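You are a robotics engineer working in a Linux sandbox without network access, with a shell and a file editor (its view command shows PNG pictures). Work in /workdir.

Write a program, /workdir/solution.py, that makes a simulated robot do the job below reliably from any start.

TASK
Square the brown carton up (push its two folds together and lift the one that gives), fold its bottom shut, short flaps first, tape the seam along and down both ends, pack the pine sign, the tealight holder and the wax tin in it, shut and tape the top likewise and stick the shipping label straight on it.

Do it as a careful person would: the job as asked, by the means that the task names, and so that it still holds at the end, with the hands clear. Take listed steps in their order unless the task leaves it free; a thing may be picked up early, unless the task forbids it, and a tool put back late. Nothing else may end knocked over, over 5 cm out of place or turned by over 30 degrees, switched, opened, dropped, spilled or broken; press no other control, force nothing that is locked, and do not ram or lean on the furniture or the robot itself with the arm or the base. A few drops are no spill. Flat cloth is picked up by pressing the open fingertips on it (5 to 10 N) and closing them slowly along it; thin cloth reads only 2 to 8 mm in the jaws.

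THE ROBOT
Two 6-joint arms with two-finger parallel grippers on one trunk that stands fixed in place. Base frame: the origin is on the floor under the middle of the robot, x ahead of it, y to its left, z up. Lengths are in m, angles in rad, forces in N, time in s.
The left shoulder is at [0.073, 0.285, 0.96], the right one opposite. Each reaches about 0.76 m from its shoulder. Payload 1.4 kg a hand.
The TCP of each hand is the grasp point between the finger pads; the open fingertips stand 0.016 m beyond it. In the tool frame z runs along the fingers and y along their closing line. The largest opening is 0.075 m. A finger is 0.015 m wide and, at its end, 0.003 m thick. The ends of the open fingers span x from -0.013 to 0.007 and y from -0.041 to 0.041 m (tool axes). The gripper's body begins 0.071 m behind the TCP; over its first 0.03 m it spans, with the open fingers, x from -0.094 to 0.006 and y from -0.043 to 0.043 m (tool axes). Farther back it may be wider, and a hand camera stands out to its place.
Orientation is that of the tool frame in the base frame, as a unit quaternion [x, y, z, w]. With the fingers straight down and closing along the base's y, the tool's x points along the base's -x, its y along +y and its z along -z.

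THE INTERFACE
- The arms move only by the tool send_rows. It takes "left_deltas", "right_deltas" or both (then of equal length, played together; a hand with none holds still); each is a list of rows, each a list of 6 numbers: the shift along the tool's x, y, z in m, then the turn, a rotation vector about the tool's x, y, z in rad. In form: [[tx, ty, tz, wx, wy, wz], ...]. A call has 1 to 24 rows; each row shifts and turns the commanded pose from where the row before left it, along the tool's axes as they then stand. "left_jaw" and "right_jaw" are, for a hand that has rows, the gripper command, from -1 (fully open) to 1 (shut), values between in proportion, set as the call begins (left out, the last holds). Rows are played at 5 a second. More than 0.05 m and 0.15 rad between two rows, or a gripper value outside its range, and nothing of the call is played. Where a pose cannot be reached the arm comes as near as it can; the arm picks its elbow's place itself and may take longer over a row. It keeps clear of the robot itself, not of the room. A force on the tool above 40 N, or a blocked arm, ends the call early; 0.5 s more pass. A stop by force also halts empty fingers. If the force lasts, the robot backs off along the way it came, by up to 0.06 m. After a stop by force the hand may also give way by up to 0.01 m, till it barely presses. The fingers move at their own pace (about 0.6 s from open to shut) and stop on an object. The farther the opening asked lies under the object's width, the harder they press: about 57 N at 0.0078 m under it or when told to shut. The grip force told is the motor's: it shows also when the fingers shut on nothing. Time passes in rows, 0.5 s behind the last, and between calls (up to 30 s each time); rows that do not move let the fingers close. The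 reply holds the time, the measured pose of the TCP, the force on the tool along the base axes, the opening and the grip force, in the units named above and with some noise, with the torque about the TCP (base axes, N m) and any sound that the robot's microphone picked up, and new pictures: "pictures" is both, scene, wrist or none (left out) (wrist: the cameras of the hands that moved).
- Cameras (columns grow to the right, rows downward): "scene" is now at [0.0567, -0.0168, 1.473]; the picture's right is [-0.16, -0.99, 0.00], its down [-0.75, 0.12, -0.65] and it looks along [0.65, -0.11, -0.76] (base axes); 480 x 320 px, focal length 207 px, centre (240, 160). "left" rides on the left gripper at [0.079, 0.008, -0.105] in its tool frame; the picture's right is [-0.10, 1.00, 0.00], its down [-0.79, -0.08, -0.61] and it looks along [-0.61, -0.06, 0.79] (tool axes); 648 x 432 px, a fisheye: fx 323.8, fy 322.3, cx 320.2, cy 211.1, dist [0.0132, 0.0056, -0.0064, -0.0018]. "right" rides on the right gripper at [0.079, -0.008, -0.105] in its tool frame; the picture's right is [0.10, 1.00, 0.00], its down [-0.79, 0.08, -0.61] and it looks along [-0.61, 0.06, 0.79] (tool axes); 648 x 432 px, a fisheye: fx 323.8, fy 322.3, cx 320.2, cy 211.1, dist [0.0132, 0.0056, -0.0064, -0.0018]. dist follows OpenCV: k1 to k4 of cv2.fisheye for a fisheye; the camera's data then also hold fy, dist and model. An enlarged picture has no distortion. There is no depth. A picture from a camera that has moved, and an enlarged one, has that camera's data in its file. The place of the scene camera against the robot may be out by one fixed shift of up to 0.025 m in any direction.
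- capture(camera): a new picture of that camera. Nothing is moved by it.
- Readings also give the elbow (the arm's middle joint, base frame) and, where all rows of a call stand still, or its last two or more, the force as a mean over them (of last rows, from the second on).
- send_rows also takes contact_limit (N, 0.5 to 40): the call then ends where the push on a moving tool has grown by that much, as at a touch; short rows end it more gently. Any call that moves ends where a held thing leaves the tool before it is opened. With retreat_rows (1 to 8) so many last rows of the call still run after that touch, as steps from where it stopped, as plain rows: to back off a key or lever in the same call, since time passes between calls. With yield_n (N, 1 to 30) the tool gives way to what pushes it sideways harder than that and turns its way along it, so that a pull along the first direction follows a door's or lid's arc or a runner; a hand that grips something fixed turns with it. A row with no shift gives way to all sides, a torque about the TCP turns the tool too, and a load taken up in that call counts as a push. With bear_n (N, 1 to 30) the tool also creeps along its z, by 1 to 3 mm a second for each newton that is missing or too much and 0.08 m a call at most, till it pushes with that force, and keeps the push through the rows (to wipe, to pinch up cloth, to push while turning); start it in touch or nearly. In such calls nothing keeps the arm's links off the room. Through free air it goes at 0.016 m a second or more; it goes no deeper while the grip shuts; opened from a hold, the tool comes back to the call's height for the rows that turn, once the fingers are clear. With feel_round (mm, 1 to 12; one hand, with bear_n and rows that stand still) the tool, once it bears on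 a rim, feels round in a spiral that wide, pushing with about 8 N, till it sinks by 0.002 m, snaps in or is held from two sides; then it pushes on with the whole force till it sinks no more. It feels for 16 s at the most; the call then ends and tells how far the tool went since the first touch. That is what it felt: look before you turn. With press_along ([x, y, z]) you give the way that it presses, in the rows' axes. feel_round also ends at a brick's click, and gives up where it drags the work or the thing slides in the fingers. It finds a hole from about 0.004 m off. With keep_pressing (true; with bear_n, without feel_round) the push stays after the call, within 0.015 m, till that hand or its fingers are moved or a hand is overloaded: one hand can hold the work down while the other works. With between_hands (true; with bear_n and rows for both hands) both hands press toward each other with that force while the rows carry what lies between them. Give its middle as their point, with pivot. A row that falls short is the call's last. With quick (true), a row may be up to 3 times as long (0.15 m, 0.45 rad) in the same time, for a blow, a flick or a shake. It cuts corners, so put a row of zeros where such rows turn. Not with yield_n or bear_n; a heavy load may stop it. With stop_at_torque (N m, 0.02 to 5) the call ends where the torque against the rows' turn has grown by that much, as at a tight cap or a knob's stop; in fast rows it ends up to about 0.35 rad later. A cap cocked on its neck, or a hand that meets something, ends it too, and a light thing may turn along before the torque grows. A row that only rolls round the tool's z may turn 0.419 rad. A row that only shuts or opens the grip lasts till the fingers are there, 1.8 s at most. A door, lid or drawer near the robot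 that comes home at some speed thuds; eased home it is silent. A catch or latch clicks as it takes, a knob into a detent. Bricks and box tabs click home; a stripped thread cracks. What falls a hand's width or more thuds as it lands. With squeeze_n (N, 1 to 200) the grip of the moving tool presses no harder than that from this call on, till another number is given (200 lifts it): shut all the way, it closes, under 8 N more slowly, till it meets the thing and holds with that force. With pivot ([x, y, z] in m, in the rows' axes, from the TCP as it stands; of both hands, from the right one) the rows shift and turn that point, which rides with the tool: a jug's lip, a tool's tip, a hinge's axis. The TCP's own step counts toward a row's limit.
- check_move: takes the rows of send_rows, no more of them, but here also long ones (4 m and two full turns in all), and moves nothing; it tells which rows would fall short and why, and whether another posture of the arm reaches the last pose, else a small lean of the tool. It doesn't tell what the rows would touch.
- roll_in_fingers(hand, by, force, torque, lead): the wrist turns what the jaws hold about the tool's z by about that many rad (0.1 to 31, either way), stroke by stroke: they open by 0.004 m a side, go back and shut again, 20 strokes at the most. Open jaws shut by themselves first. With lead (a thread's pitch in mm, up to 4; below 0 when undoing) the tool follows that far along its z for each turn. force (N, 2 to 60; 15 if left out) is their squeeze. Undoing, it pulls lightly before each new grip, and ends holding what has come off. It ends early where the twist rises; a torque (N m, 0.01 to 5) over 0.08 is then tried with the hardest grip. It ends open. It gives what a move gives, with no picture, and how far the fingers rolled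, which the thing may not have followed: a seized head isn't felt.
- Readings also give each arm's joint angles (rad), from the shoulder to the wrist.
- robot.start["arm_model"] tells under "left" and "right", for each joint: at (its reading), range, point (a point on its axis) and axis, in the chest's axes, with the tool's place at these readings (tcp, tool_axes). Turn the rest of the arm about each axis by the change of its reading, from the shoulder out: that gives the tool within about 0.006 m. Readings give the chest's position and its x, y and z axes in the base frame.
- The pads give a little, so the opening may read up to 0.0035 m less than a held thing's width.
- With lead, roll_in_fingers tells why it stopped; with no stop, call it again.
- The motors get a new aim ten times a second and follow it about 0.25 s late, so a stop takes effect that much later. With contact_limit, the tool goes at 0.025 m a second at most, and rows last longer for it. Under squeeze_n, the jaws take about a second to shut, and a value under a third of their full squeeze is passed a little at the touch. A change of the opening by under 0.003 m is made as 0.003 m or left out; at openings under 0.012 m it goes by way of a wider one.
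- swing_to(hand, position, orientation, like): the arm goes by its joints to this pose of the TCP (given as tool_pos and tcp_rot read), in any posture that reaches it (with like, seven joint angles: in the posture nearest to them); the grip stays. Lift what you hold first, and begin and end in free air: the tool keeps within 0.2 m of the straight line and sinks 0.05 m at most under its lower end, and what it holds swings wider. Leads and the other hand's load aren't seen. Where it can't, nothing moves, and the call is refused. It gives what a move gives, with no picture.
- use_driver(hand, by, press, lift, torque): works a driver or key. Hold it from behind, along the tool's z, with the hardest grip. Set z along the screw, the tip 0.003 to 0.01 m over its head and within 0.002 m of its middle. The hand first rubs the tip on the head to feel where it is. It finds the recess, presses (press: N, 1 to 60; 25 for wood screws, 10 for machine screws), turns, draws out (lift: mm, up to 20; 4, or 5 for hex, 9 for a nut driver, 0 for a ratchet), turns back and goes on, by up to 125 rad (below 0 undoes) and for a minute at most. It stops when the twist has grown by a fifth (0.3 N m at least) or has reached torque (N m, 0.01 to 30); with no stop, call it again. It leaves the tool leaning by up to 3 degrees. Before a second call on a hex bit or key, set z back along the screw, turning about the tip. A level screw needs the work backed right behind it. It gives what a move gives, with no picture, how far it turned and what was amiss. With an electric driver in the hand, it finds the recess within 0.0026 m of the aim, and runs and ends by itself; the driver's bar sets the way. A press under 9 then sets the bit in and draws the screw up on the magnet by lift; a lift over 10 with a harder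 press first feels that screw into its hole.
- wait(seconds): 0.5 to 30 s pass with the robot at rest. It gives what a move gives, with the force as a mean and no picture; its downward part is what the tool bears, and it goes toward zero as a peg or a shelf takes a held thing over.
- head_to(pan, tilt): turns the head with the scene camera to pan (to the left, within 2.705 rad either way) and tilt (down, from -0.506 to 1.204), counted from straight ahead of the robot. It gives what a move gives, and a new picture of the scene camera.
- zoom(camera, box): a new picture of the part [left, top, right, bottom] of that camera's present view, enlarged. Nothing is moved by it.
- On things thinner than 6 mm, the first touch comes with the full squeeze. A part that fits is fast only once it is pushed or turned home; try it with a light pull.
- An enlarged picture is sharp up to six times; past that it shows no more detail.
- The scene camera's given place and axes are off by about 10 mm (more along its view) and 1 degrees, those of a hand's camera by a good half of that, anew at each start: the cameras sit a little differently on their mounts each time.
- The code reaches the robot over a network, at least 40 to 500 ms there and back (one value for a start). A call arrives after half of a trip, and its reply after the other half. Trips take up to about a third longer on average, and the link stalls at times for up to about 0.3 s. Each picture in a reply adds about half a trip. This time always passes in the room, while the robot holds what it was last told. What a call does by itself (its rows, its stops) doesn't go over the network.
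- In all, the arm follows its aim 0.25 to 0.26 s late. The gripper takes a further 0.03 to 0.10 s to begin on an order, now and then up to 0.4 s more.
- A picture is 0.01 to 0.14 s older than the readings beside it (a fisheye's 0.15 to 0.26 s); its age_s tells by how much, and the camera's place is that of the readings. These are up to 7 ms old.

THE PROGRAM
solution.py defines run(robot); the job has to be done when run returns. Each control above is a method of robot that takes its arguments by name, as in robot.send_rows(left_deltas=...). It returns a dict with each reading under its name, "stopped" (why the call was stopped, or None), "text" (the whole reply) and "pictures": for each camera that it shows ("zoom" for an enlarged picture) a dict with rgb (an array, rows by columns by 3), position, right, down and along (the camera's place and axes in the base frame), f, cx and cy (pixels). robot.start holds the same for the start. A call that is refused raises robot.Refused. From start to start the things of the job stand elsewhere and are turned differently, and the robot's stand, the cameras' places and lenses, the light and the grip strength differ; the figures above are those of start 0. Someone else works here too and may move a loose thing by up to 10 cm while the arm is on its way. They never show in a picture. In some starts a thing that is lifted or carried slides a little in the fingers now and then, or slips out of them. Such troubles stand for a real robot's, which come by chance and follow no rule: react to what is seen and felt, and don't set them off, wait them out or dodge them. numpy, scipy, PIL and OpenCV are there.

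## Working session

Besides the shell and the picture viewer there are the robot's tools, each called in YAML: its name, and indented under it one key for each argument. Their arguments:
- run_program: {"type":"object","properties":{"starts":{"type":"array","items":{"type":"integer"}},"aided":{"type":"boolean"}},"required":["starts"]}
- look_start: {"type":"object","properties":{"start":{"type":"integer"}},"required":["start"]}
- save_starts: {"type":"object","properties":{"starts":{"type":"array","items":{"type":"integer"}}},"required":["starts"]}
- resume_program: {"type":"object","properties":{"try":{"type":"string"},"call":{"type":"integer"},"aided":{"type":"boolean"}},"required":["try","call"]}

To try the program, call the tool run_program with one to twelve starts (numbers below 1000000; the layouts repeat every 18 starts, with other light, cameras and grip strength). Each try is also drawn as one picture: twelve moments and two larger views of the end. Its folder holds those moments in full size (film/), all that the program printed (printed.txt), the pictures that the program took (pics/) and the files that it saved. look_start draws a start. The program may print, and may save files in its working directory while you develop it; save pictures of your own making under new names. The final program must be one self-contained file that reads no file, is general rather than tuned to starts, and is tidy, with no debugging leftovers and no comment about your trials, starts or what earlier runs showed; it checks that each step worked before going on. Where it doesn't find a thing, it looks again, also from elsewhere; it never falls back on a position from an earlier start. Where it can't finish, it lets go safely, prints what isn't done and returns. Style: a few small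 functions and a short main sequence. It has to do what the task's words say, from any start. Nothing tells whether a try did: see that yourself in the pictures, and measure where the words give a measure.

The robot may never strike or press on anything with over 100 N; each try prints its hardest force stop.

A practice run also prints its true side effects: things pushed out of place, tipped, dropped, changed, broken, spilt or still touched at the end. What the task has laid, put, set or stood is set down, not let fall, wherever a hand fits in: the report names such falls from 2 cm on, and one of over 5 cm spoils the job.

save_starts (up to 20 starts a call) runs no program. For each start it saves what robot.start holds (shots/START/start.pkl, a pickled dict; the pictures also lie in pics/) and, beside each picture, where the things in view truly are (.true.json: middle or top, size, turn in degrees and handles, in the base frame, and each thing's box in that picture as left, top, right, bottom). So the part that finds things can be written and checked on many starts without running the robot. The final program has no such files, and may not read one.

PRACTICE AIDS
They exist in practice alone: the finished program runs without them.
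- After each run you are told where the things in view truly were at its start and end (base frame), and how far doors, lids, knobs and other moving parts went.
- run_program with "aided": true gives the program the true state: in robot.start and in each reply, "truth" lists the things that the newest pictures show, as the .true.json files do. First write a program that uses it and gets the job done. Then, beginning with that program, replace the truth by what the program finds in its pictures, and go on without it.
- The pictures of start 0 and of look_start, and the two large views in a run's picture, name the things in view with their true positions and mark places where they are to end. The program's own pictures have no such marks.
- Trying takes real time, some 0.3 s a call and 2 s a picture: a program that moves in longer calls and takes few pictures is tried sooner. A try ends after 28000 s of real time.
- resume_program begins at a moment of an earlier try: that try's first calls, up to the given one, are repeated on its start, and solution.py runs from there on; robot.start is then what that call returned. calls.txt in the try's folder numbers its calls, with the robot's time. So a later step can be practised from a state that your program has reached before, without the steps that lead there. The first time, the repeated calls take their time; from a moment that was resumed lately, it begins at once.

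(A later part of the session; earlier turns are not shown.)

```bash
cd /workdir && ls && ls src dev && wc -l src/*.py dev/aid.py dev/m*.py && cat dev/b.sh
```

```text
__pycache__
dev
pics
runs
shots
solution.py
src
start0
tab.py
dev:
aid.py
b.sh
col.py
e1.py
e10.py
e11.py
e12.py
e13.py
e14.py
e15.py
e16.py
e17.py
e18.py
e19.py
e2.py
e20.py
e21.py
e22.py
e23.py
e24.py
e25.py
e26.py
e27.py
e28.py
e29.py
e3.py
e30.py
e31.py
e4.py
e5.py
e6.py
e7.py
e8.py
e9.py
fitj.py
kin.py
last.sh
lay.py
lib0.py
lib1.py
lib2.py
lib3.py
m1.py
m2.py
m3.py
mk.sh
mont.py
mounts.pkl
o.py
off.py
ortho.py
p.sh
r1.py
s1.py
s2.py
s3.py
t1.py
t2.py
t3.py
tp.py
v1.py
v2.py
v3.py
v4.py
vis.py
vt.py

src:
a_geometry.py
b_arms.py
c_things.py
d_eyes.py
d_find.py
d_head.py
e_square.py
f_turn.py
g_flaps.py
h_tape.py
   98 src/a_geometry.py
  269 src/b_arms.py
  104 src/c_things.py
  214 src/d_eyes.py
  161 src/d_find.py
  128 src/d_head.py
  199 src/e_square.py
  102 src/f_turn.py
   82 src/g_flaps.py
  118 src/h_tape.py
  156 dev/aid.py
    7 dev/m1.py
    6 dev/m2.py
    4 dev/m3.py
   11 dev/mont.py
 1659 total
cd /workdir; cat src/[a-c]*.py $(ls src/d_*.py 2>/dev/null) src/[e-y]*.py dev/aid.py dev/$1.py | sed 's/  # DEV /; /' > solution.py; python3 -m py_compile solution.py
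```

```bash
cd /workdir && cat src/a_geometry.py src/b_arms.py
```

```text
"""Square up a flat carton, close and tape its bottom, pack it, close and tape its top, and label it."""
import itertools
from collections import namedtuple

import cv2
import numpy as np
from scipy.optimize import least_squares
from scipy.spatial.transform import Rotation as Rot

# ---------------------------------------------------------------- geometry

AHEAD, LEFT, UP = np.eye(3)
ZERO = np.zeros(3)
SIDE = {'left': 1.0, 'right': -1.0}
OTHER = {'left': 'right', 'right': 'left'}
TABLE = 0.74
BOARD = TABLE + 0.015
TIP = np.array([-0.003, 0.0, 0.016])


class Trouble(Exception):
    """A step did not go as planned."""


def expect(holds, what):
    if not holds:
        raise Trouble(what)


def norm(v):
    return np.linalg.norm(v, axis=-1)


def unit(v):
    return np.asarray(v, float) / norm(v)[..., None]


def cos(degrees):
    return np.cos(np.radians(degrees))


def sin(degrees):
    return np.sin(np.radians(degrees))


def wrap(degrees, period=360):
    return (degrees + period / 2) % period - period / 2


def turn(axis, degrees):
    return Rot.from_rotvec(unit(axis) * np.radians(degrees)).as_matrix()


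def yawed(degrees):
    c, s = cos(degrees), sin(degrees)
    return np.array([[c, -s, 0], [s, c, 0], [0, 0, 1]])


def yaw_of(v):
    return np.degrees(np.arctan2(v[1], v[0]))


def frame(z, x):
    """Axes with the given z, and with x as near to the given x as can be."""
    z = unit(z)
    x = unit(x - z * (x @ z))
    return np.column_stack([x, np.cross(z, x), z])


def on_table(point):
    return np.array([point[0], point[1], TABLE])


class Pose(namedtuple('Pose', 'point axes force at', defaults=(ZERO, TIP))):
    """Where the work point `at` (tool axes) is to be, how the tool is turned, and with what force it pushes."""

    @property
    def tcp(self):
        return self.point - self.axes @ self.at

    def moved(self, by):
        return self._replace(point=self.point + by)

    def back(self, by):
        return self.moved(-by * self.axes[:, 2])

    def pushing(self, force):
        return self._replace(force=force)


class Block(namedtuple('Block', 'middle axes half')):
    """A thing's bounding box."""

    def gap(self, points):
        out = np.abs((points - self.middle) @ self.axes) - self.half
        return norm(np.maximum(out, 0)) + np.minimum(out.max(-1), 0)


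# ---------------------------------------------------------------- the arms

LOW = np.array([-2.5, -1.536, 0.3, -1.536, -1.536, -2.059])
HIGH = np.array([2.5, 2.059, 3.054, 1.536, 1.536, 2.059])
DRAG = np.array([0.005, 0.016, 0.019, 0.02, 0.018, 0.013])
STIFFNESS = np.array([80.0, 80, 80, 10, 10, 10])
PLATE = Block(np.array([-0.04, 0, 0.875]), np.eye(3), np.array([0.2, 0.42, 0.022]))
PALM = [(x, y, -0.085, 0.016) for x in (-0.08, -0.044, -0.008) for y in (-0.035, 0, 0.035)]
PALM += [(0.085, 0, -0.112, 0.022), (0.04, 0, -0.12, 0.01), (-0.044, 0, -0.11, 0.03), (-0.044, 0, -0.166, 0.03)]
FINGER = np.array([(-0.044, 0.034, -0.068, 0.014), (-0.032, 0.021, -0.046, 0.014), (-0.018, 0.008, -0.022, 0.011)])
BODY_BALLS = 11 + len(PALM) + 2 * len(FINGER) + 2


def shoulder(hand):
    return np.array([0.06, 0.3 * SIDE[hand], 0.96])


def chain(hand, q):
    """The tool's place and axes, and points along the arm, for joint angles q."""
    yaw, lift, elbow, pitch, side, roll = np.moveaxis(q, -1, 0)[..., None]
    out = np.cos(yaw) * AHEAD + np.sin(yaw) * LEFT

    def ray(angle):
        return np.cos(angle) * out + np.sin(angle) * UP

    fore = np.pi / 2 - lift - elbow
    points = [shoulder(hand) + 0.02 * out]
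    for length, angle in ((0.264, fore + elbow), (0.06, fore + np.pi / 2), (0.245, fore), (0.074, fore - pitch)):
        points.append(points[-1] + length * ray(angle))
    z = np.cos(side) * ray(fore - pitch) + np.sin(side) * np.cross(UP, out)
    under = ray(fore - pitch - np.pi / 2)
    x = np.cos(roll) * under + np.sin(roll) * np.cross(z, under)
    return points[-1] + 0.044 * x + 0.1662 * z, np.stack([x, np.cross(z, x), z], -1), points


def solve(hand, tcp, axes):
    """Joint angles for a pose, and by how much the tightest joint keeps within its range."""
    x, z = axes[..., 0], axes[..., 2]
    w = tcp - 0.1662 * z - 0.044 * x - shoulder(hand)
    out = unit(w * [1, 1, 0])
    side = np.arcsin(np.clip((z * np.cross(UP, out)).sum(-1), -1, 1))
    dip = np.arctan2(-z[..., 2], (z * out).sum(-1))
    r, h = norm(w[..., :2]) - 0.02 - 0.074 * np.cos(dip), w[..., 2] + 0.074 * np.sin(dip)
    a, b, d = 0.264, np.hypot(0.245, 0.06), np.hypot(r, h)
    upper = np.arctan2(h, r) + np.arccos(np.clip((a * a + d * d - b * b) / (2 * a * d), -1, 1))
    fore = np.arctan2(h - a * np.sin(upper), r - a * np.cos(upper)) - np.arctan2(0.06, 0.245)
    under = -np.sin(dip)[..., None] * out - np.cos(dip)[..., None] * UP
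    roll = np.arctan2((x * np.cross(z, under)).sum(-1), (x * under).sum(-1))
    q = np.stack([np.arctan2(w[..., 1], w[..., 0]), np.pi / 2 - upper, upper - fore, dip + fore, side, roll], -1)
    return q, np.minimum(np.minimum(q - LOW, HIGH - q).min(-1), 10 * (a + b - d))


def joints(hand, poses):
    return solve(hand, np.array([p.tcp for p in poses]), np.array([p.axes for p in poses]))


def jacobian(hand, q, at):
    tcp, axes, _ = chain(hand, q + 1e-4 * np.eye(7, 6))
    points = tcp + axes @ at
    return (points[:6] - points[6]) / 1e-4


def balls(hand, q, opening=0.0, held=()):
    """Balls (x, y, z, radius) that fill the arm, the hand and what it holds, all but the fingertips."""
    tcp, axes, (root, elbow, bend, wrist, knuckle) = chain(hand, q)
    fingers = [(FINGER + [0, opening / 2, 0, 0]) * [1, k, 1, 1] for k in (-1, 1)]
    tool = np.vstack([PALM, *fingers, np.reshape(held, (-1, 4))])
    links = [(root, elbow, k, 0.042) for k in (0.4, 0.7, 1)] + [(bend, wrist, k / 6, 0.037) for k in range(7)]
    links += [(wrist, knuckle, 0.6, 0.042)]
    middles = np.concatenate([np.stack([a + k * (b - a) for a, b, k, _ in links], -2),
                              tcp[..., None, :] + tool[:, :3] @ np.swapaxes(axes, -1, -2)], -2)
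    radii = np.broadcast_to([link[3] for link in links] + list(tool[:, 3]), middles.shape[:-1])
    return np.concatenate([middles, radii[..., None]], -1)


def apart(a, b):
    a, b = a[..., :, None, :], b[..., None, :, :]
    return (norm(a[..., :3] - b[..., :3]) - a[..., 3] - b[..., 3]).min((-1, -2))


class Arm:
    """One soft arm. It is led ahead of its joints' friction and bent by the force that is wanted."""

    def __init__(self, name, tcp, axes):
        self.name = name
        self.opening, self.held, self.weight, self.weight_at = 0.075, (), 0.0, ZERO
        self.restart(tcp, axes)

    def restart(self, tcp, axes, sure=False):
        self.command, self.aim, self.sure = (tcp, axes), Pose(tcp + axes @ TIP, axes), sure
        self.lead, self.bias = np.zeros(6), ZERO

    def take(self, held=(), weight=0.0, weight_at=ZERO):
        self.held, self.weight, self.weight_at = held, weight, weight_at

    def balls(self, q):
        tips = [(-0.003, k * self.opening / 2, 0.008, 0.01) for k in (-1, 1)]
        return balls(self.name, q, self.opening, [*tips, *self.held])

    def row(self, aim):
        """Step the command toward aim, and give that step as a row."""
        before, q = joints(self.name, [self.aim, aim])[0]
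        self.aim, self.lead = aim, np.clip(self.lead + 8 * (q - before), -DRAG, DRAG)
        torque = jacobian(self.name, q, aim.at) @ aim.force + self.weight * jacobian(self.name, q, self.weight_at) @ UP
        q = solve(self.name, aim.tcp + self.bias, aim.axes)[0] + self.lead + torque / STIFFNESS
        tcp, axes, _ = chain(self.name, np.clip(q, LOW + 0.02, HIGH - 0.02))
        p, R = self.command
        shift, spin = R.T @ (tcp - p), Rot.from_matrix(R.T @ axes).as_rotvec()
        k = 1 / max(1, norm(shift) / 0.049, norm(spin) / 0.148)
        self.command = p + k * R @ shift, R @ Rot.from_rotvec(k * spin).as_matrix()
        return [float(k * v) for v in (*shift, *spin)]


def between(a, b, k):
    start = a.tcp + a.axes @ b.at
    spin = Rot.from_matrix(a.axes.T @ b.axes).as_rotvec()
    return Pose(start + k * (b.point - start), a.axes @ Rot.from_rotvec(k * spin).as_matrix(),
                a.force + k * (b.force - a.force), b.at)


def row_count(a, b, step):
    shift = norm(a.tcp + a.axes @ b.at - b.point) / step
    spin = Rot.from_matrix(a.axes.T @ b.axes).magnitude() / min(0.13, 0.06 + 3 * step)
    return int(np.ceil(max(1, shift, spin, norm(b.force - a.force) / 2.5) - 1e-6))


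class Arms:
    """Both arms, the newest readings, and the things that the arms have to keep clear of."""

    def __init__(self, robot):
        self.robot, self.reply, self.things = robot, robot.start, {}
        self.arm = {hand: Arm(hand, *self.reading(hand)) for hand in SIDE}
        self.chance = np.random.default_rng(0)

    def reading(self, hand):
        return np.array(self.reply[hand + '_tool_pos']), Rot.from_quat(self.reply[hand + '_tcp_rot']).as_matrix()

    def aim(self, hand):
        return self.arm[hand].aim

    def where(self, hand, at=None):
        tcp, axes = self.reading(hand)
        return tcp + axes @ (self.aim(hand).at if at is None else at)

    def lag(self, hand):
        return self.aim(hand).point - self.where(hand)

    def gap(self, hand):
        return self.reply[hand + '_finger_gap']

    def body(self, hand):
        return self.arm[hand].balls(solve(hand, *self.reading(hand))[0])

    def move(self, step=0.03, rest=0, opening=None, **ways):
        """Lead each named hand through its pose or list of poses; two hands keep in step."""
        ways = {h: [self.aim(h)] + ([w] if isinstance(w, Pose) else list(w)) for h, w in ways.items()}
        rows = {hand: [] for hand in ways}
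        for i in range(1, min(map(len, ways.values()))):
            count = max(row_count(w[i - 1], w[i], step) for w in ways.values())
            for hand, w in ways.items():
                rows[hand] += [self.arm[hand].row(between(w[i - 1], w[i], (k + 1) / count)) for k in range(count)]
        jaws = {} if opening is None else opening if isinstance(opening, dict) else dict.fromkeys(ways, opening)
        for hand, width in jaws.items():
            self.arm[hand].opening = width
        rows = {hand + '_deltas': r + [[0.0] * 6] * rest for hand, r in rows.items()}
        jaws = {hand + '_jaw': 1 - width / 0.0375 for hand, width in jaws.items()}
        for i in range(0, max(map(len, rows.values())), 24):
            self.reply = self.robot.send_rows(**{key: r[i:i + 24] for key, r in rows.items()}, **jaws)
            if self.reply['stopped'] or 'out of reach' in self.reply['text']:
                for hand in ways:
                    self.arm[hand].restart(*self.reading(hand))
                raise Trouble('the arm was stopped: ' + (self.reply['stopped'] or 'out of reach'))

    def grip(self, **openings):
        self.move(rest=4, opening=openings, **{hand: self.aim(hand) for hand in openings})

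    def trim(self, hand, *directions):
        """Make up for what the hand lags behind its aim, in all directions or in the given ones."""
        lag, arm = self.lag(hand), self.arm[hand]
        arm.bias = np.clip(arm.bias + 0.8 * (sum(d * (d @ lag) for d in directions) if directions else lag), -0.03, 0.03)

    def clearance(self, body, ignore=()):
        middles, radii = body[..., :3], body[..., 3]
        gaps = [thing.gap(middles) for name, thing in self.things.items() if name not in ignore]
        gaps = np.min([middles[..., 2] - TABLE, PLATE.gap(middles), *gaps], 0) - radii
        return np.minimum(gaps.min(-1), apart(body[..., :2, :], body[..., 11:, :]))

    def room(self, ignore=(), opening=0.0, **ways):
        """How much room (m) the arms have in the tightest of these poses; a joint near its end counts as tight."""
        rooms, bodies = [], []
        for hand, poses in ways.items():
            q, margin = joints(hand, poses)
            width = opening.get(hand, 0.0) if isinstance(opening, dict) else opening
            bodies.append(balls(hand, q, width, self.arm[hand].held))
            rooms += [margin.min() / 6, self.clearance(bodies[-1], ignore).min()]
        return min(rooms + [apart(*bodies).min() + 0.01] if len(bodies) == 2 else rooms)

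    def route(self, hand, goal, other, ignore):
        """Joint angles along a smooth way to goal that keeps clear of the things and of the other arm's way."""
        arm, t = self.arm[hand], np.linspace(0, 1, len(other))[:, None]
        a, b = np.clip(joints(hand, [arm.aim, goal])[0], LOW, HIGH)

        def way(bends):
            return np.clip(a + t * (b - a) + 3 * t * (1 - t) * ((1 - t) * bends[:, :1] + t * bends[:, 1:]), LOW, HIGH)

        def shortfall(bends):
            body = arm.balls(way(bends))
            gaps = np.minimum(self.clearance(body, ignore), apart(body[..., 5::2, :], other[..., 5::2, :]) - 0.015)
            need = np.minimum(gaps[0, 0] + 0.12 * t.T, gaps[0, -1] + 0.12 * (1 - t.T))
            return np.maximum(np.minimum(need, 0.03) - gaps, 0).max(1)

        raised = np.array([joints(hand, [pose.back(0.02).moved(by * UP) for pose in (arm.aim, goal)])[0] for by in (0.05, 0.12)])
        tries = np.concatenate([np.zeros((1, 2, 6)), raised - [(2 * a + b) / 3, (a + 2 * b) / 3]])
        for spread in (0.35, 0.35, 0.25, 0.25, 0.15, 0.15, 0.1, 0.1):
            best = tries[None, np.argmin(100 * shortfall(tries) + 0.2 * norm(tries).sum(1))]
            if shortfall(best)[0] < 0.002:
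                break
            tries = np.concatenate([best, best + spread * self.chance.normal(size=(100, 2, 6))])
        return way(best)[0]

    def travel(self, opening=None, ignore=(), **goals):
        """Bring hands through free air to their goals, and settle them there."""
        for hand in goals:
            if not self.arm[hand].sure:
                self.resume(hand)
        bodies, ways = {hand: np.repeat(self.body(hand)[None], 17, 0) for hand in SIDE}, {}
        for hand, goal in goals.items():
            ways[hand] = self.route(hand, goal, bodies[OTHER[hand]], ignore)
            bodies[hand] = self.arm[hand].balls(ways[hand])
            self.arm[hand].bias = ZERO
        stride = max(np.abs(np.diff(q, axis=0)).max() for q in ways.values())
        every = max(k for k in (1, 2, 4) if k == 1 or k * stride < 0.12)
        for hand, q in ways.items():
            tcp, axes, _ = chain(hand, q[every:-1:every])
            ways[hand] = [Pose(p, R, ZERO, ZERO) for p, R in zip(tcp, axes)] + [goals[hand]]
        self.move(step=0.045, rest=1, opening=opening, **ways)
        for hand in goals:
            self.trim(hand)

    def resume(self, hand):
        """Tell the arm its pose anew, as the command is not known after a stop."""
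        tcp, axes, _ = chain(hand, np.clip(solve(hand, *self.reading(hand))[0], LOW + 0.02, HIGH - 0.02))
        self.reply = self.robot.swing_to(hand=hand, position=tcp.tolist(), orientation=Rot.from_matrix(axes).as_quat().tolist())
        self.arm[hand].restart(tcp, axes, sure=True)

    def withdraw(self, *hands, by=0.04):
        """Ease off, and draw the fingers back and up out of the work."""
        aims = {hand: self.aim(hand).pushing(ZERO) for hand in hands}
        self.move(step=0.015, **{hand: [aim, aim.back(by).moved(0.4 * by * UP)] for hand, aim in aims.items()})

    def park(self, *hands):
        """Take hands up and aside, out of the head's view."""
        self.travel(**{h: Pose(np.array([0.22, 0.5 * SIDE[h], 0.985]), down(50 * SIDE[h])) for h in hands or SIDE})


def down(yaw=0.0):
    """Fingers straight down, the hand's camera on the side that is nearest at yaw 0."""
    return yawed(yaw) @ np.diag([-1.0, 1, -1])


def in_step(*moments):
    return {hand: [moment[hand] for moment in moments] for hand in moments[0]}


def best(score, *choices):
    """The combination of choices that scores highest; of equals, the first."""
    return max(itertools.product(*choices), key=lambda c: score(*c))
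```

```bash
cd /workdir && cat src/c_things.py src/d_eyes.py
```

```text
# ---------------------------------------------------------------- the things

LYING, BOTTOM_UP, LYING_TAPED, UPRIGHT = range(4)
NEAR, FAR, LEFT_END, RIGHT_END = range(4)
HALF_LENGTH, HALF_WIDTH, LONG_HINGE, SHORT_HINGE, FLAP = 0.105, 0.075, 0.051, 0.047, 0.075
CARD, FLAT = 0.0035, 2


class Carton(namedtuple('Carton', 'foot yaw turns skew flaps')):
    """foot: the middle of the side it rests on. turns: how often it has been tipped away from the robot.
    skew: the angle between its walls. flaps: how far the four flaps that point up are folded in."""

    @property
    def axes(self):
        return yawed(self.yaw)

    @property
    def across(self):
        return self.axes[:, 0]

    @property
    def along(self):
        return self.axes[:, 1]

    @property
    def middle(self):
        if self.turns == LYING:
            return self.foot + HALF_WIDTH * (sin(self.skew) * UP - cos(self.skew) * self.along) + CARD * UP
        return self.foot + {BOTTOM_UP: LONG_HINGE + FLAP, LYING_TAPED: HALF_WIDTH + CARD, UPRIGHT: 0.054}[self.turns] * UP

    @property
    def top(self):
        return self.middle + 0.053 * UP

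    def fold(self, skew):
        """Where the fold that gives is, with the lying carton opened to skew."""
        return self.foot - (HALF_LENGTH + 0.15 * cos(skew)) * self.along + (0.15 * sin(skew) + CARD) * UP

    def faces(self):
        """Walls and flaps, each as a corner and two sides."""
        axis, along, side = (self.axes @ turn(LEFT, 90 * self.turns)).T
        slant = sin(self.skew) * side - cos(self.skew) * along
        end = sin(self.skew) * along + cos(self.skew) * side
        sign = -1 if self.turns == UPRIGHT else 1
        walls = [(-sign * HALF_WIDTH * slant, 2 * HALF_LENGTH * along, -sign * side, LONG_HINGE),
                 (sign * HALF_WIDTH * slant, 2 * HALF_LENGTH * along, sign * side, LONG_HINGE),
                 (HALF_LENGTH * along, 2 * HALF_WIDTH * slant, end, SHORT_HINGE),
                 (-HALF_LENGTH * along, 2 * HALF_WIDTH * slant, -end, SHORT_HINGE)]
        bottom = self.flaps if self.turns == BOTTOM_UP else [0 if self.turns == LYING else 90] * 4
        top = self.flaps if self.turns == UPRIGHT else [0] * 4
        faces = []
        for (middle, run, out, hinge), *angles in zip(walls, bottom, top):
            corner = self.middle + middle + 0.003 * out - run / 2
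            faces.append((corner - hinge * axis, run, 2 * hinge * axis))
            faces += [(corner + k * hinge * axis + 0.015 * run, 0.97 * run, FLAP * (k * cos(a) * axis - sin(a) * out))
                      for k, a in zip((-1, 1), angles)]
        return np.array(faces)

    def corners(self):
        faces = self.faces()
        return np.vstack([faces[:, 0] + a * faces[:, 1] + b * faces[:, 2] for a in (0, 0.5, 1) for b in (0, 1)])

    def block(self):
        corners = self.corners() @ self.axes
        return Block(self.axes @ (corners.max(0) + corners.min(0)) / 2, self.axes, np.ptp(corners, axis=0) / 2)


ROLLER = 0.012
ROLL = np.array([-0.109, 0.059, 0])
GUN_BALLS = [(x, 0.0335, 0, 0.016) for x in np.linspace(-0.165, -0.282, 5)] + [(-0.025, 0.018, 0, 0.026), (-0.06, 0.03, 0, 0.028)]
GUN_BALLS = np.array(GUN_BALLS + [(*(ROLL + 0.028 * yawed(a)[0]), 0.03) for a in range(0, 360, 60)])


class Gun(namedtuple('Gun', 'roller axes')):
    """The tape gun. Its x runs from the handle to the roller, its y toward the roll's side."""

    def block(self):
        return Block(self.roller + self.axes @ [-0.1415, 0.0505, 0], self.axes, np.array([0.154, 0.063, 0.029]))


class Hold(namedtuple('Hold', 'at axes')):
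    """The gun's roller and axes in the tool's axes."""

    def pose(self, gun, force=ZERO):
        return Pose(gun.roller, gun.axes @ self.axes.T, force, self.at)

    def gun(self, tcp, axes):
        return Gun(tcp + axes @ self.at, axes @ self.axes)

    def load(self):
        held = np.column_stack([self.at + GUN_BALLS[:, :3] @ self.axes.T, GUN_BALLS[:, 3]])
        return held, 4.5, self.at + self.axes @ [-0.125, 0.045, 0]


def handle_hold(side, slant, behind):
    """A hold on the handle, with the hand's camera toward the roller (side -1) or away from it (side 1)."""
    z, y = np.array([cos(slant), 0, -sin(slant)]), side * LEFT
    axes = np.array([np.cross(y, z), y, z])
    return Hold(-axes @ ([-behind, 0.0335, 0] + 0.002 * z), axes)


GOODS = {'pine sign': (0.14, 0.05, 0.019), 'tealight holder': (0.052, 0.052, 0.04), 'wax tin': (0.056, 0.056, 0.028)}
LABEL = (0.114, 0.076, 0.0002)

# ---------------------------------------------------------------- seeing

NO_FACES, NOTHING = np.zeros((0, 3, 3)), np.zeros((0, 2, 3))


def above(values, level, width):
    return 0.5 + 0.5 * np.tanh((values - level) / width)


def sides(faces):
    """The four sides of each face (corner, side, side), as lines (start, run)."""
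    o, u, v = np.moveaxis(faces, 1, 0)
    return np.stack([np.concatenate([o, o + v, o, o + u]), np.concatenate([u, u, v, v])], 1)


def box_faces(block):
    """The top and the four upright faces of a block."""
    a, b, c = (2 * block.axes * block.half).T
    o = block.middle - (a + b + c) / 2
    return np.array([(o + c, a, b), (o, a, c), (o + b, a, c), (o, b, c), (o + a, b, c)])


def ring(middle, axes, radius, count=20):
    """A circle about the axes' z, as lines."""
    angles = np.linspace(0, 360, count + 1)
    points = middle + 1.008 * radius * (np.outer(cos(angles), axes[:, 0]) + np.outer(sin(angles), axes[:, 1]))
    return np.stack([points[:-1], np.diff(points, axis=0)], 1)


class Sketch:
    """Points on the edges and spots on the faces of a shape (faces, lines), as far as an eye sees them."""

    def __init__(self, shape, eye, pitch=0.008):
        faces, self.pitch = shape[0], pitch
        lines = np.concatenate([sides(faces), shape[1]])
        counts = np.maximum(1, norm(lines[:, 1]) // pitch).astype(int)
        self.line = np.repeat(np.arange(len(lines)), counts)
        self.part = np.concatenate([(np.arange(n) + 0.5) / n for n in counts])[:, None]
        points = self.edges(shape)[0]
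        keep = np.flatnonzero(self.in_sight(points, faces, eye))
        keep = keep[np.unique(np.round(unit(points[keep] - eye) / pitch), axis=0, return_index=True)[1]]
        self.line, self.part = self.line[keep], self.part[keep]
        self.points, self.ways = self.edges(shape)
        grid = np.array(list(itertools.product((np.arange(7) + 0.5) / 7, repeat=2)))
        spots = (faces[:, :1] + grid @ faces[:, 1:]).reshape(-1, 3)
        areas = np.abs((np.repeat(np.cross(faces[:, 1], faces[:, 2]), 49, 0) * unit(eye - spots)).sum(1)) / 49
        keep = self.in_sight(spots, faces, eye)
        self.spots, self.areas = spots[keep], areas[keep]

    def edges(self, shape):
        lines = np.concatenate([sides(shape[0]), shape[1]])[self.line]
        return lines[:, 0] + self.part * lines[:, 1], unit(lines[:, 1])

    @staticmethod
    def in_sight(points, faces, eye):
        normals, rays = np.cross(faces[:, 1], faces[:, 2]), eye - points
        t = ((faces[:, 0] * normals).sum(1) - points @ normals.T) / (rays @ normals.T + 1e-15)
        hits = points[:, None] + t[..., None] * rays[:, None] - faces[:, 0]
        uv = np.einsum('pfi,fij->pfj', hits, np.linalg.pinv(faces[:, 1:]))
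        return ~((t > 0.002) & (uv > 0).all(2) & (uv < 1).all(2)).any(1)


class View:
    """A picture of the head camera: where its pixels look, which colours and which edges they show."""

    def __init__(self, picture, mount=np.zeros(6), whole=None, hidden=()):
        self.picture, self.focal = picture, picture['f']
        self.centre = np.array([picture['cx'], picture['cy']]) - 0.5
        self.remount(mount)
        logs = np.log(cv2.GaussianBlur(picture['rgb'].astype(np.float32), (0, 0), 1.0) + 4)
        self.tone = np.array([logs.mean(2), logs[..., 0] - logs[..., 1], logs[..., 1] - logs[..., 2]])
        self.wood = self.wood_tone() if whole is None else whole.wood + self.tone_against(whole)
        self.open = np.ones(logs.shape[:2], np.float32)
        if whole:
            self.open[max(0, int(self.project(PLATE_EDGE + 0.008 * AHEAD)[1])):] = 0
        for ball in hidden:
            radius = self.focal * (ball[3] + 0.004) / max(0.1, (ball[:3] - self.eye) @ self.axes[:, 2])
            cv2.circle(self.open, tuple(np.clip(self.project(ball[:3]), -9999, 9999).astype(int).tolist()), int(radius), 0, -1)
        down_slope, right_slope = np.gradient(self.tone * np.float32([1, 2, 1.5])[:, None, None], axis=(1, 2))
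        xx, xy, yy = (right_slope ** 2).sum(0), (right_slope * down_slope).sum(0), (down_slope ** 2).sum(0)
        self.slopes = np.sqrt([np.abs(xx * float(sin(a) ** 2) - xy * float(sin(2 * a)) + yy * float(cos(a) ** 2)) for a in range(0, 180, 15)])
        edges = self.slopes / (self.slopes + 0.03)
        edges -= np.roll(edges, 6, 0)
        self.edges = {blur: np.array([(cv2.GaussianBlur(cv2.dilate(e, np.ones((blur, blur))), (0, 0), 0.4 * blur + 0.4) - 0.06) * self.open
                                      for e in edges]) for blur in (1, 5)}

    def remount(self, mount):
        """mount: how the camera really sits against what it tells, as a shift and a turn."""
        self.eye = self.picture['position'] + mount[:3]
        self.axes = Rot.from_rotvec(mount[3:]).as_matrix() @ np.column_stack([self.picture[k] for k in ('right', 'down', 'along')])

    def wood_tone(self):
        table = np.array(list(itertools.product(np.arange(0.36, 0.66, 0.01), np.arange(-0.75, 0.55, 0.01), [TABLE])))
        tones = self.tones(table)
        return np.median(tones[(tones[:, 1] > 0.12) & (tones[:, 2] > 0.22)], 0)

    def tones(self, points):
        return np.column_stack([self.sample(tone, self.project(points)) for tone in self.tone])

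    def tone_against(self, whole):
        """By how much this picture is lighter and tinted, where it shows the same as the first one."""
        points = self.at_height(np.array(list(itertools.product(range(8, 480, 16), range(8, 320, 16)))), TABLE)
        changes = self.tones(points) - whole.tones(points)
        changes = changes[(np.abs(changes[:, 1:]).max(1) < 0.08) & (np.abs(whole.tones(points)[:, 0] - whole.wood[0]) < 0.6)]
        return np.median(changes, 0) if len(changes) > 20 else ZERO

    def colour(self, name):
        """How surely (0 to 1) each pixel has that colour; colours are told against the table's wood."""
        light, red, yellow = self.tone - self.wood[:, None, None]
        grey = above(-red, 0.1, 0.03) * above(-yellow, 0.14, 0.03) * above(red, -0.36, 0.03)
        return {'card': lambda: above(cv2.GaussianBlur(yellow - 2.1 * red, (0, 0), 1.5), 0.05, 0.035) * above(yellow, -0.1, 0.03) * above(red, -0.15, 0.03),
                'wood': lambda: above(-np.abs(yellow - 2.1 * red), -0.2, 0.04) * above(yellow, -0.12, 0.03) * above(light, -0.7, 0.1),
                'grey': lambda: grey,
                'black': lambda: grey * above(-light, -0.1, 0.1),
                'white': lambda: grey * above(light, 0.45, 0.1),
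                'maroon': lambda: above(red, 0.1, 0.03) * above(-yellow, 0.15, 0.02) * above(-red, -0.4, 0.03),
                'red': lambda: above(red - 0.5 * yellow, 0.45, 0.04) * above(-yellow, 0.1, 0.04),
                'walnut': lambda: above(red, 0.12, 0.03) * above(yellow, -0.14, 0.02),
                'green': lambda: above(-red, 0.38, 0.03)}[name]().astype(np.float32)

    def project(self, points):
        d = (points - self.eye) @ self.axes
        return self.centre + self.focal * d[..., :2] / np.maximum(d[..., 2:], 0.05)

    def at_height(self, pixels, z):
        rays = ((pixels - self.centre) / self.focal) @ self.axes[:, :2].T + self.axes[:, 2]
        return self.eye + rays * (z - self.eye[2]) / np.minimum(rays[..., 2:], -0.01)

    @staticmethod
    def sample(image, pixels, layer=None):
        u, v = np.moveaxis(pixels, -1, 0).astype(np.float32)
        if layer is not None:
            height = image.shape[1]
            image, v = image.reshape(-1, image.shape[2]), np.where((v >= 0) & (v <= height - 1), v + height * layer, -9).astype(np.float32)
        shape = (-1, u.shape[-1])
        return cv2.remap(image, u.reshape(shape), v.reshape(shape), cv2.INTER_LINEAR).reshape(u.shape) if u.size else u

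    def directed(self, points, ways):
        pixels = self.project(points)
        way = self.project(points + 0.002 * ways) - pixels
        return pixels, way, np.round(np.arctan2(way[..., 1], way[..., 0]) * 12 / np.pi).astype(int) % 12

    def match(self, sketch, paint, blur, pivot=ZERO, moves=np.zeros((1, 3))):
        """How well a sketch fits the edges and the paint, for each of the moves (x, y, yaw about pivot)."""
        turns = Rot.from_euler('z', -moves[:, 2:], degrees=True).as_matrix()
        shifts = (pivot + moves * [1, 1, 0])[:, None]
        pixels, _, layer = self.directed((sketch.points - pivot) @ turns + shifts, sketch.ways @ turns)
        spots = self.sample(paint, self.project((sketch.spots - pivot) @ turns + shifts))
        return sketch.pitch * self.sample(self.edges[blur], pixels, layer).sum(1) + 25 * spots @ sketch.areas

    def paint(self, name):
        return (self.colour(name) - 0.5) * self.open

    def search(self, shape, x, paint, reach, swing, step=0.008, swing_step=5):
        """The best of the shape's placings x = (x, y, yaw, ...) on a grid, and its score."""
        shifts, yaws = np.arange(-(reach // step), reach // step + 1) * step, np.arange(-(swing // swing_step), swing // swing_step + 1) * swing_step
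        moves = np.array(list(itertools.product(shifts, shifts, yaws)))
        scores = self.match(Sketch(shape(x), self.eye, 0.012), paint, 5, on_table(x), moves)
        return np.concatenate([x[:3] + moves[scores.argmax()], x[3:]]), scores.max()

    def sightings(self, shape, reach, pitch=0.006):
        """Look across the shape's edges for the picture's; gives a function for how far a shape's edges miss those."""
        sketch = Sketch(shape, self.eye, pitch)
        pixels, way, layer = self.directed(sketch.points, sketch.ways)
        across, offsets = unit(way + 1e-9) @ [[0, 1], [-1, 0]], np.arange(-reach, reach + 0.1, 0.25)
        found = self.sample(self.edges[1], pixels[:, None] + offsets[:, None] * across[:, None], layer[:, None])
        nearest = (found * np.exp(-0.7 * (offsets / reach) ** 2)).argmax(1)
        seen = pixels + offsets[nearest, None] * across
        weight = np.clip(found[np.arange(len(found)), nearest], 0, 0.4) * (norm(way) * norm(sketch.points - self.eye) > 0.0005 * self.focal)
        return lambda shape: 2 * weight * ((self.project(sketch.edges(shape)[0]) - seen) * across).sum(1)

    def refine(self, shape, x, spread, reaches=(6, 3, 2)):
        """Fit the numbers x of a shape to the picture's edges; spread tells how far each may be off."""
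        guess, spread = np.array(x, float), np.array(spread, float)
        x = np.zeros(len(guess))
        for reach in reaches:
            miss = self.sightings(shape(guess + x * spread), reach)
            x = adjust(lambda x: miss(shape(guess + x * spread)), x)
        return guess + x * spread

    def quality(self, shape, colour):
        """How much of a shape is in view, how clear its edges are there, and how much of it has its colour."""
        sketch = Sketch(shape, self.eye)
        pixels, _, layer = self.directed(sketch.points, sketch.ways)
        shown, spots = self.sample(self.open, pixels), self.project(sketch.spots)
        areas = sketch.areas * self.sample(self.open, spots)
        return (shown.mean(), self.sample(self.edges[1], pixels, layer).sum() / (shown.sum() + 1),
                self.sample(self.colour(colour), spots) @ areas / (areas.sum() + 1e-9))

    def merit(self, shape, colour):
        shown, edges, coloured = self.quality(shape, colour)
        return min(shown, 0.4) * edges * (0.2 + coloured)

    def peak(self, colour, z, size, near, within):
        """Where, at height z, a patch of that size shows most of a colour."""
        xs, ys = (near[k] + np.arange(-within[k], within[k], 0.004) for k in (0, 1))
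        grid = np.stack(np.broadcast_arrays(xs[:, None], ys, z), -1)
        amount = self.sample(self.colour(colour) * self.open, self.project(grid))
        return grid.reshape(-1, 3)[cv2.GaussianBlur(amount, (0, 0), size / 0.012, borderType=cv2.BORDER_CONSTANT).argmax()]


def adjust(misses, x):
    """Robust Gauss-Newton steps; x is scaled so that it is expected to be about 0 +- 1."""
    for _ in range(2):
        now = misses(x)
        slope = np.column_stack([(misses(x + 0.01 * e) - now) / 0.01 for e in np.eye(len(x))])
        step = np.zeros(len(x))
        for _ in range(6):
            weighted = slope.T / (1 + ((now + slope @ step) / 0.6) ** 2)
            step = np.linalg.solve(weighted @ slope + np.eye(len(x)), -weighted @ now - x)
        x = x + step
    return x
```

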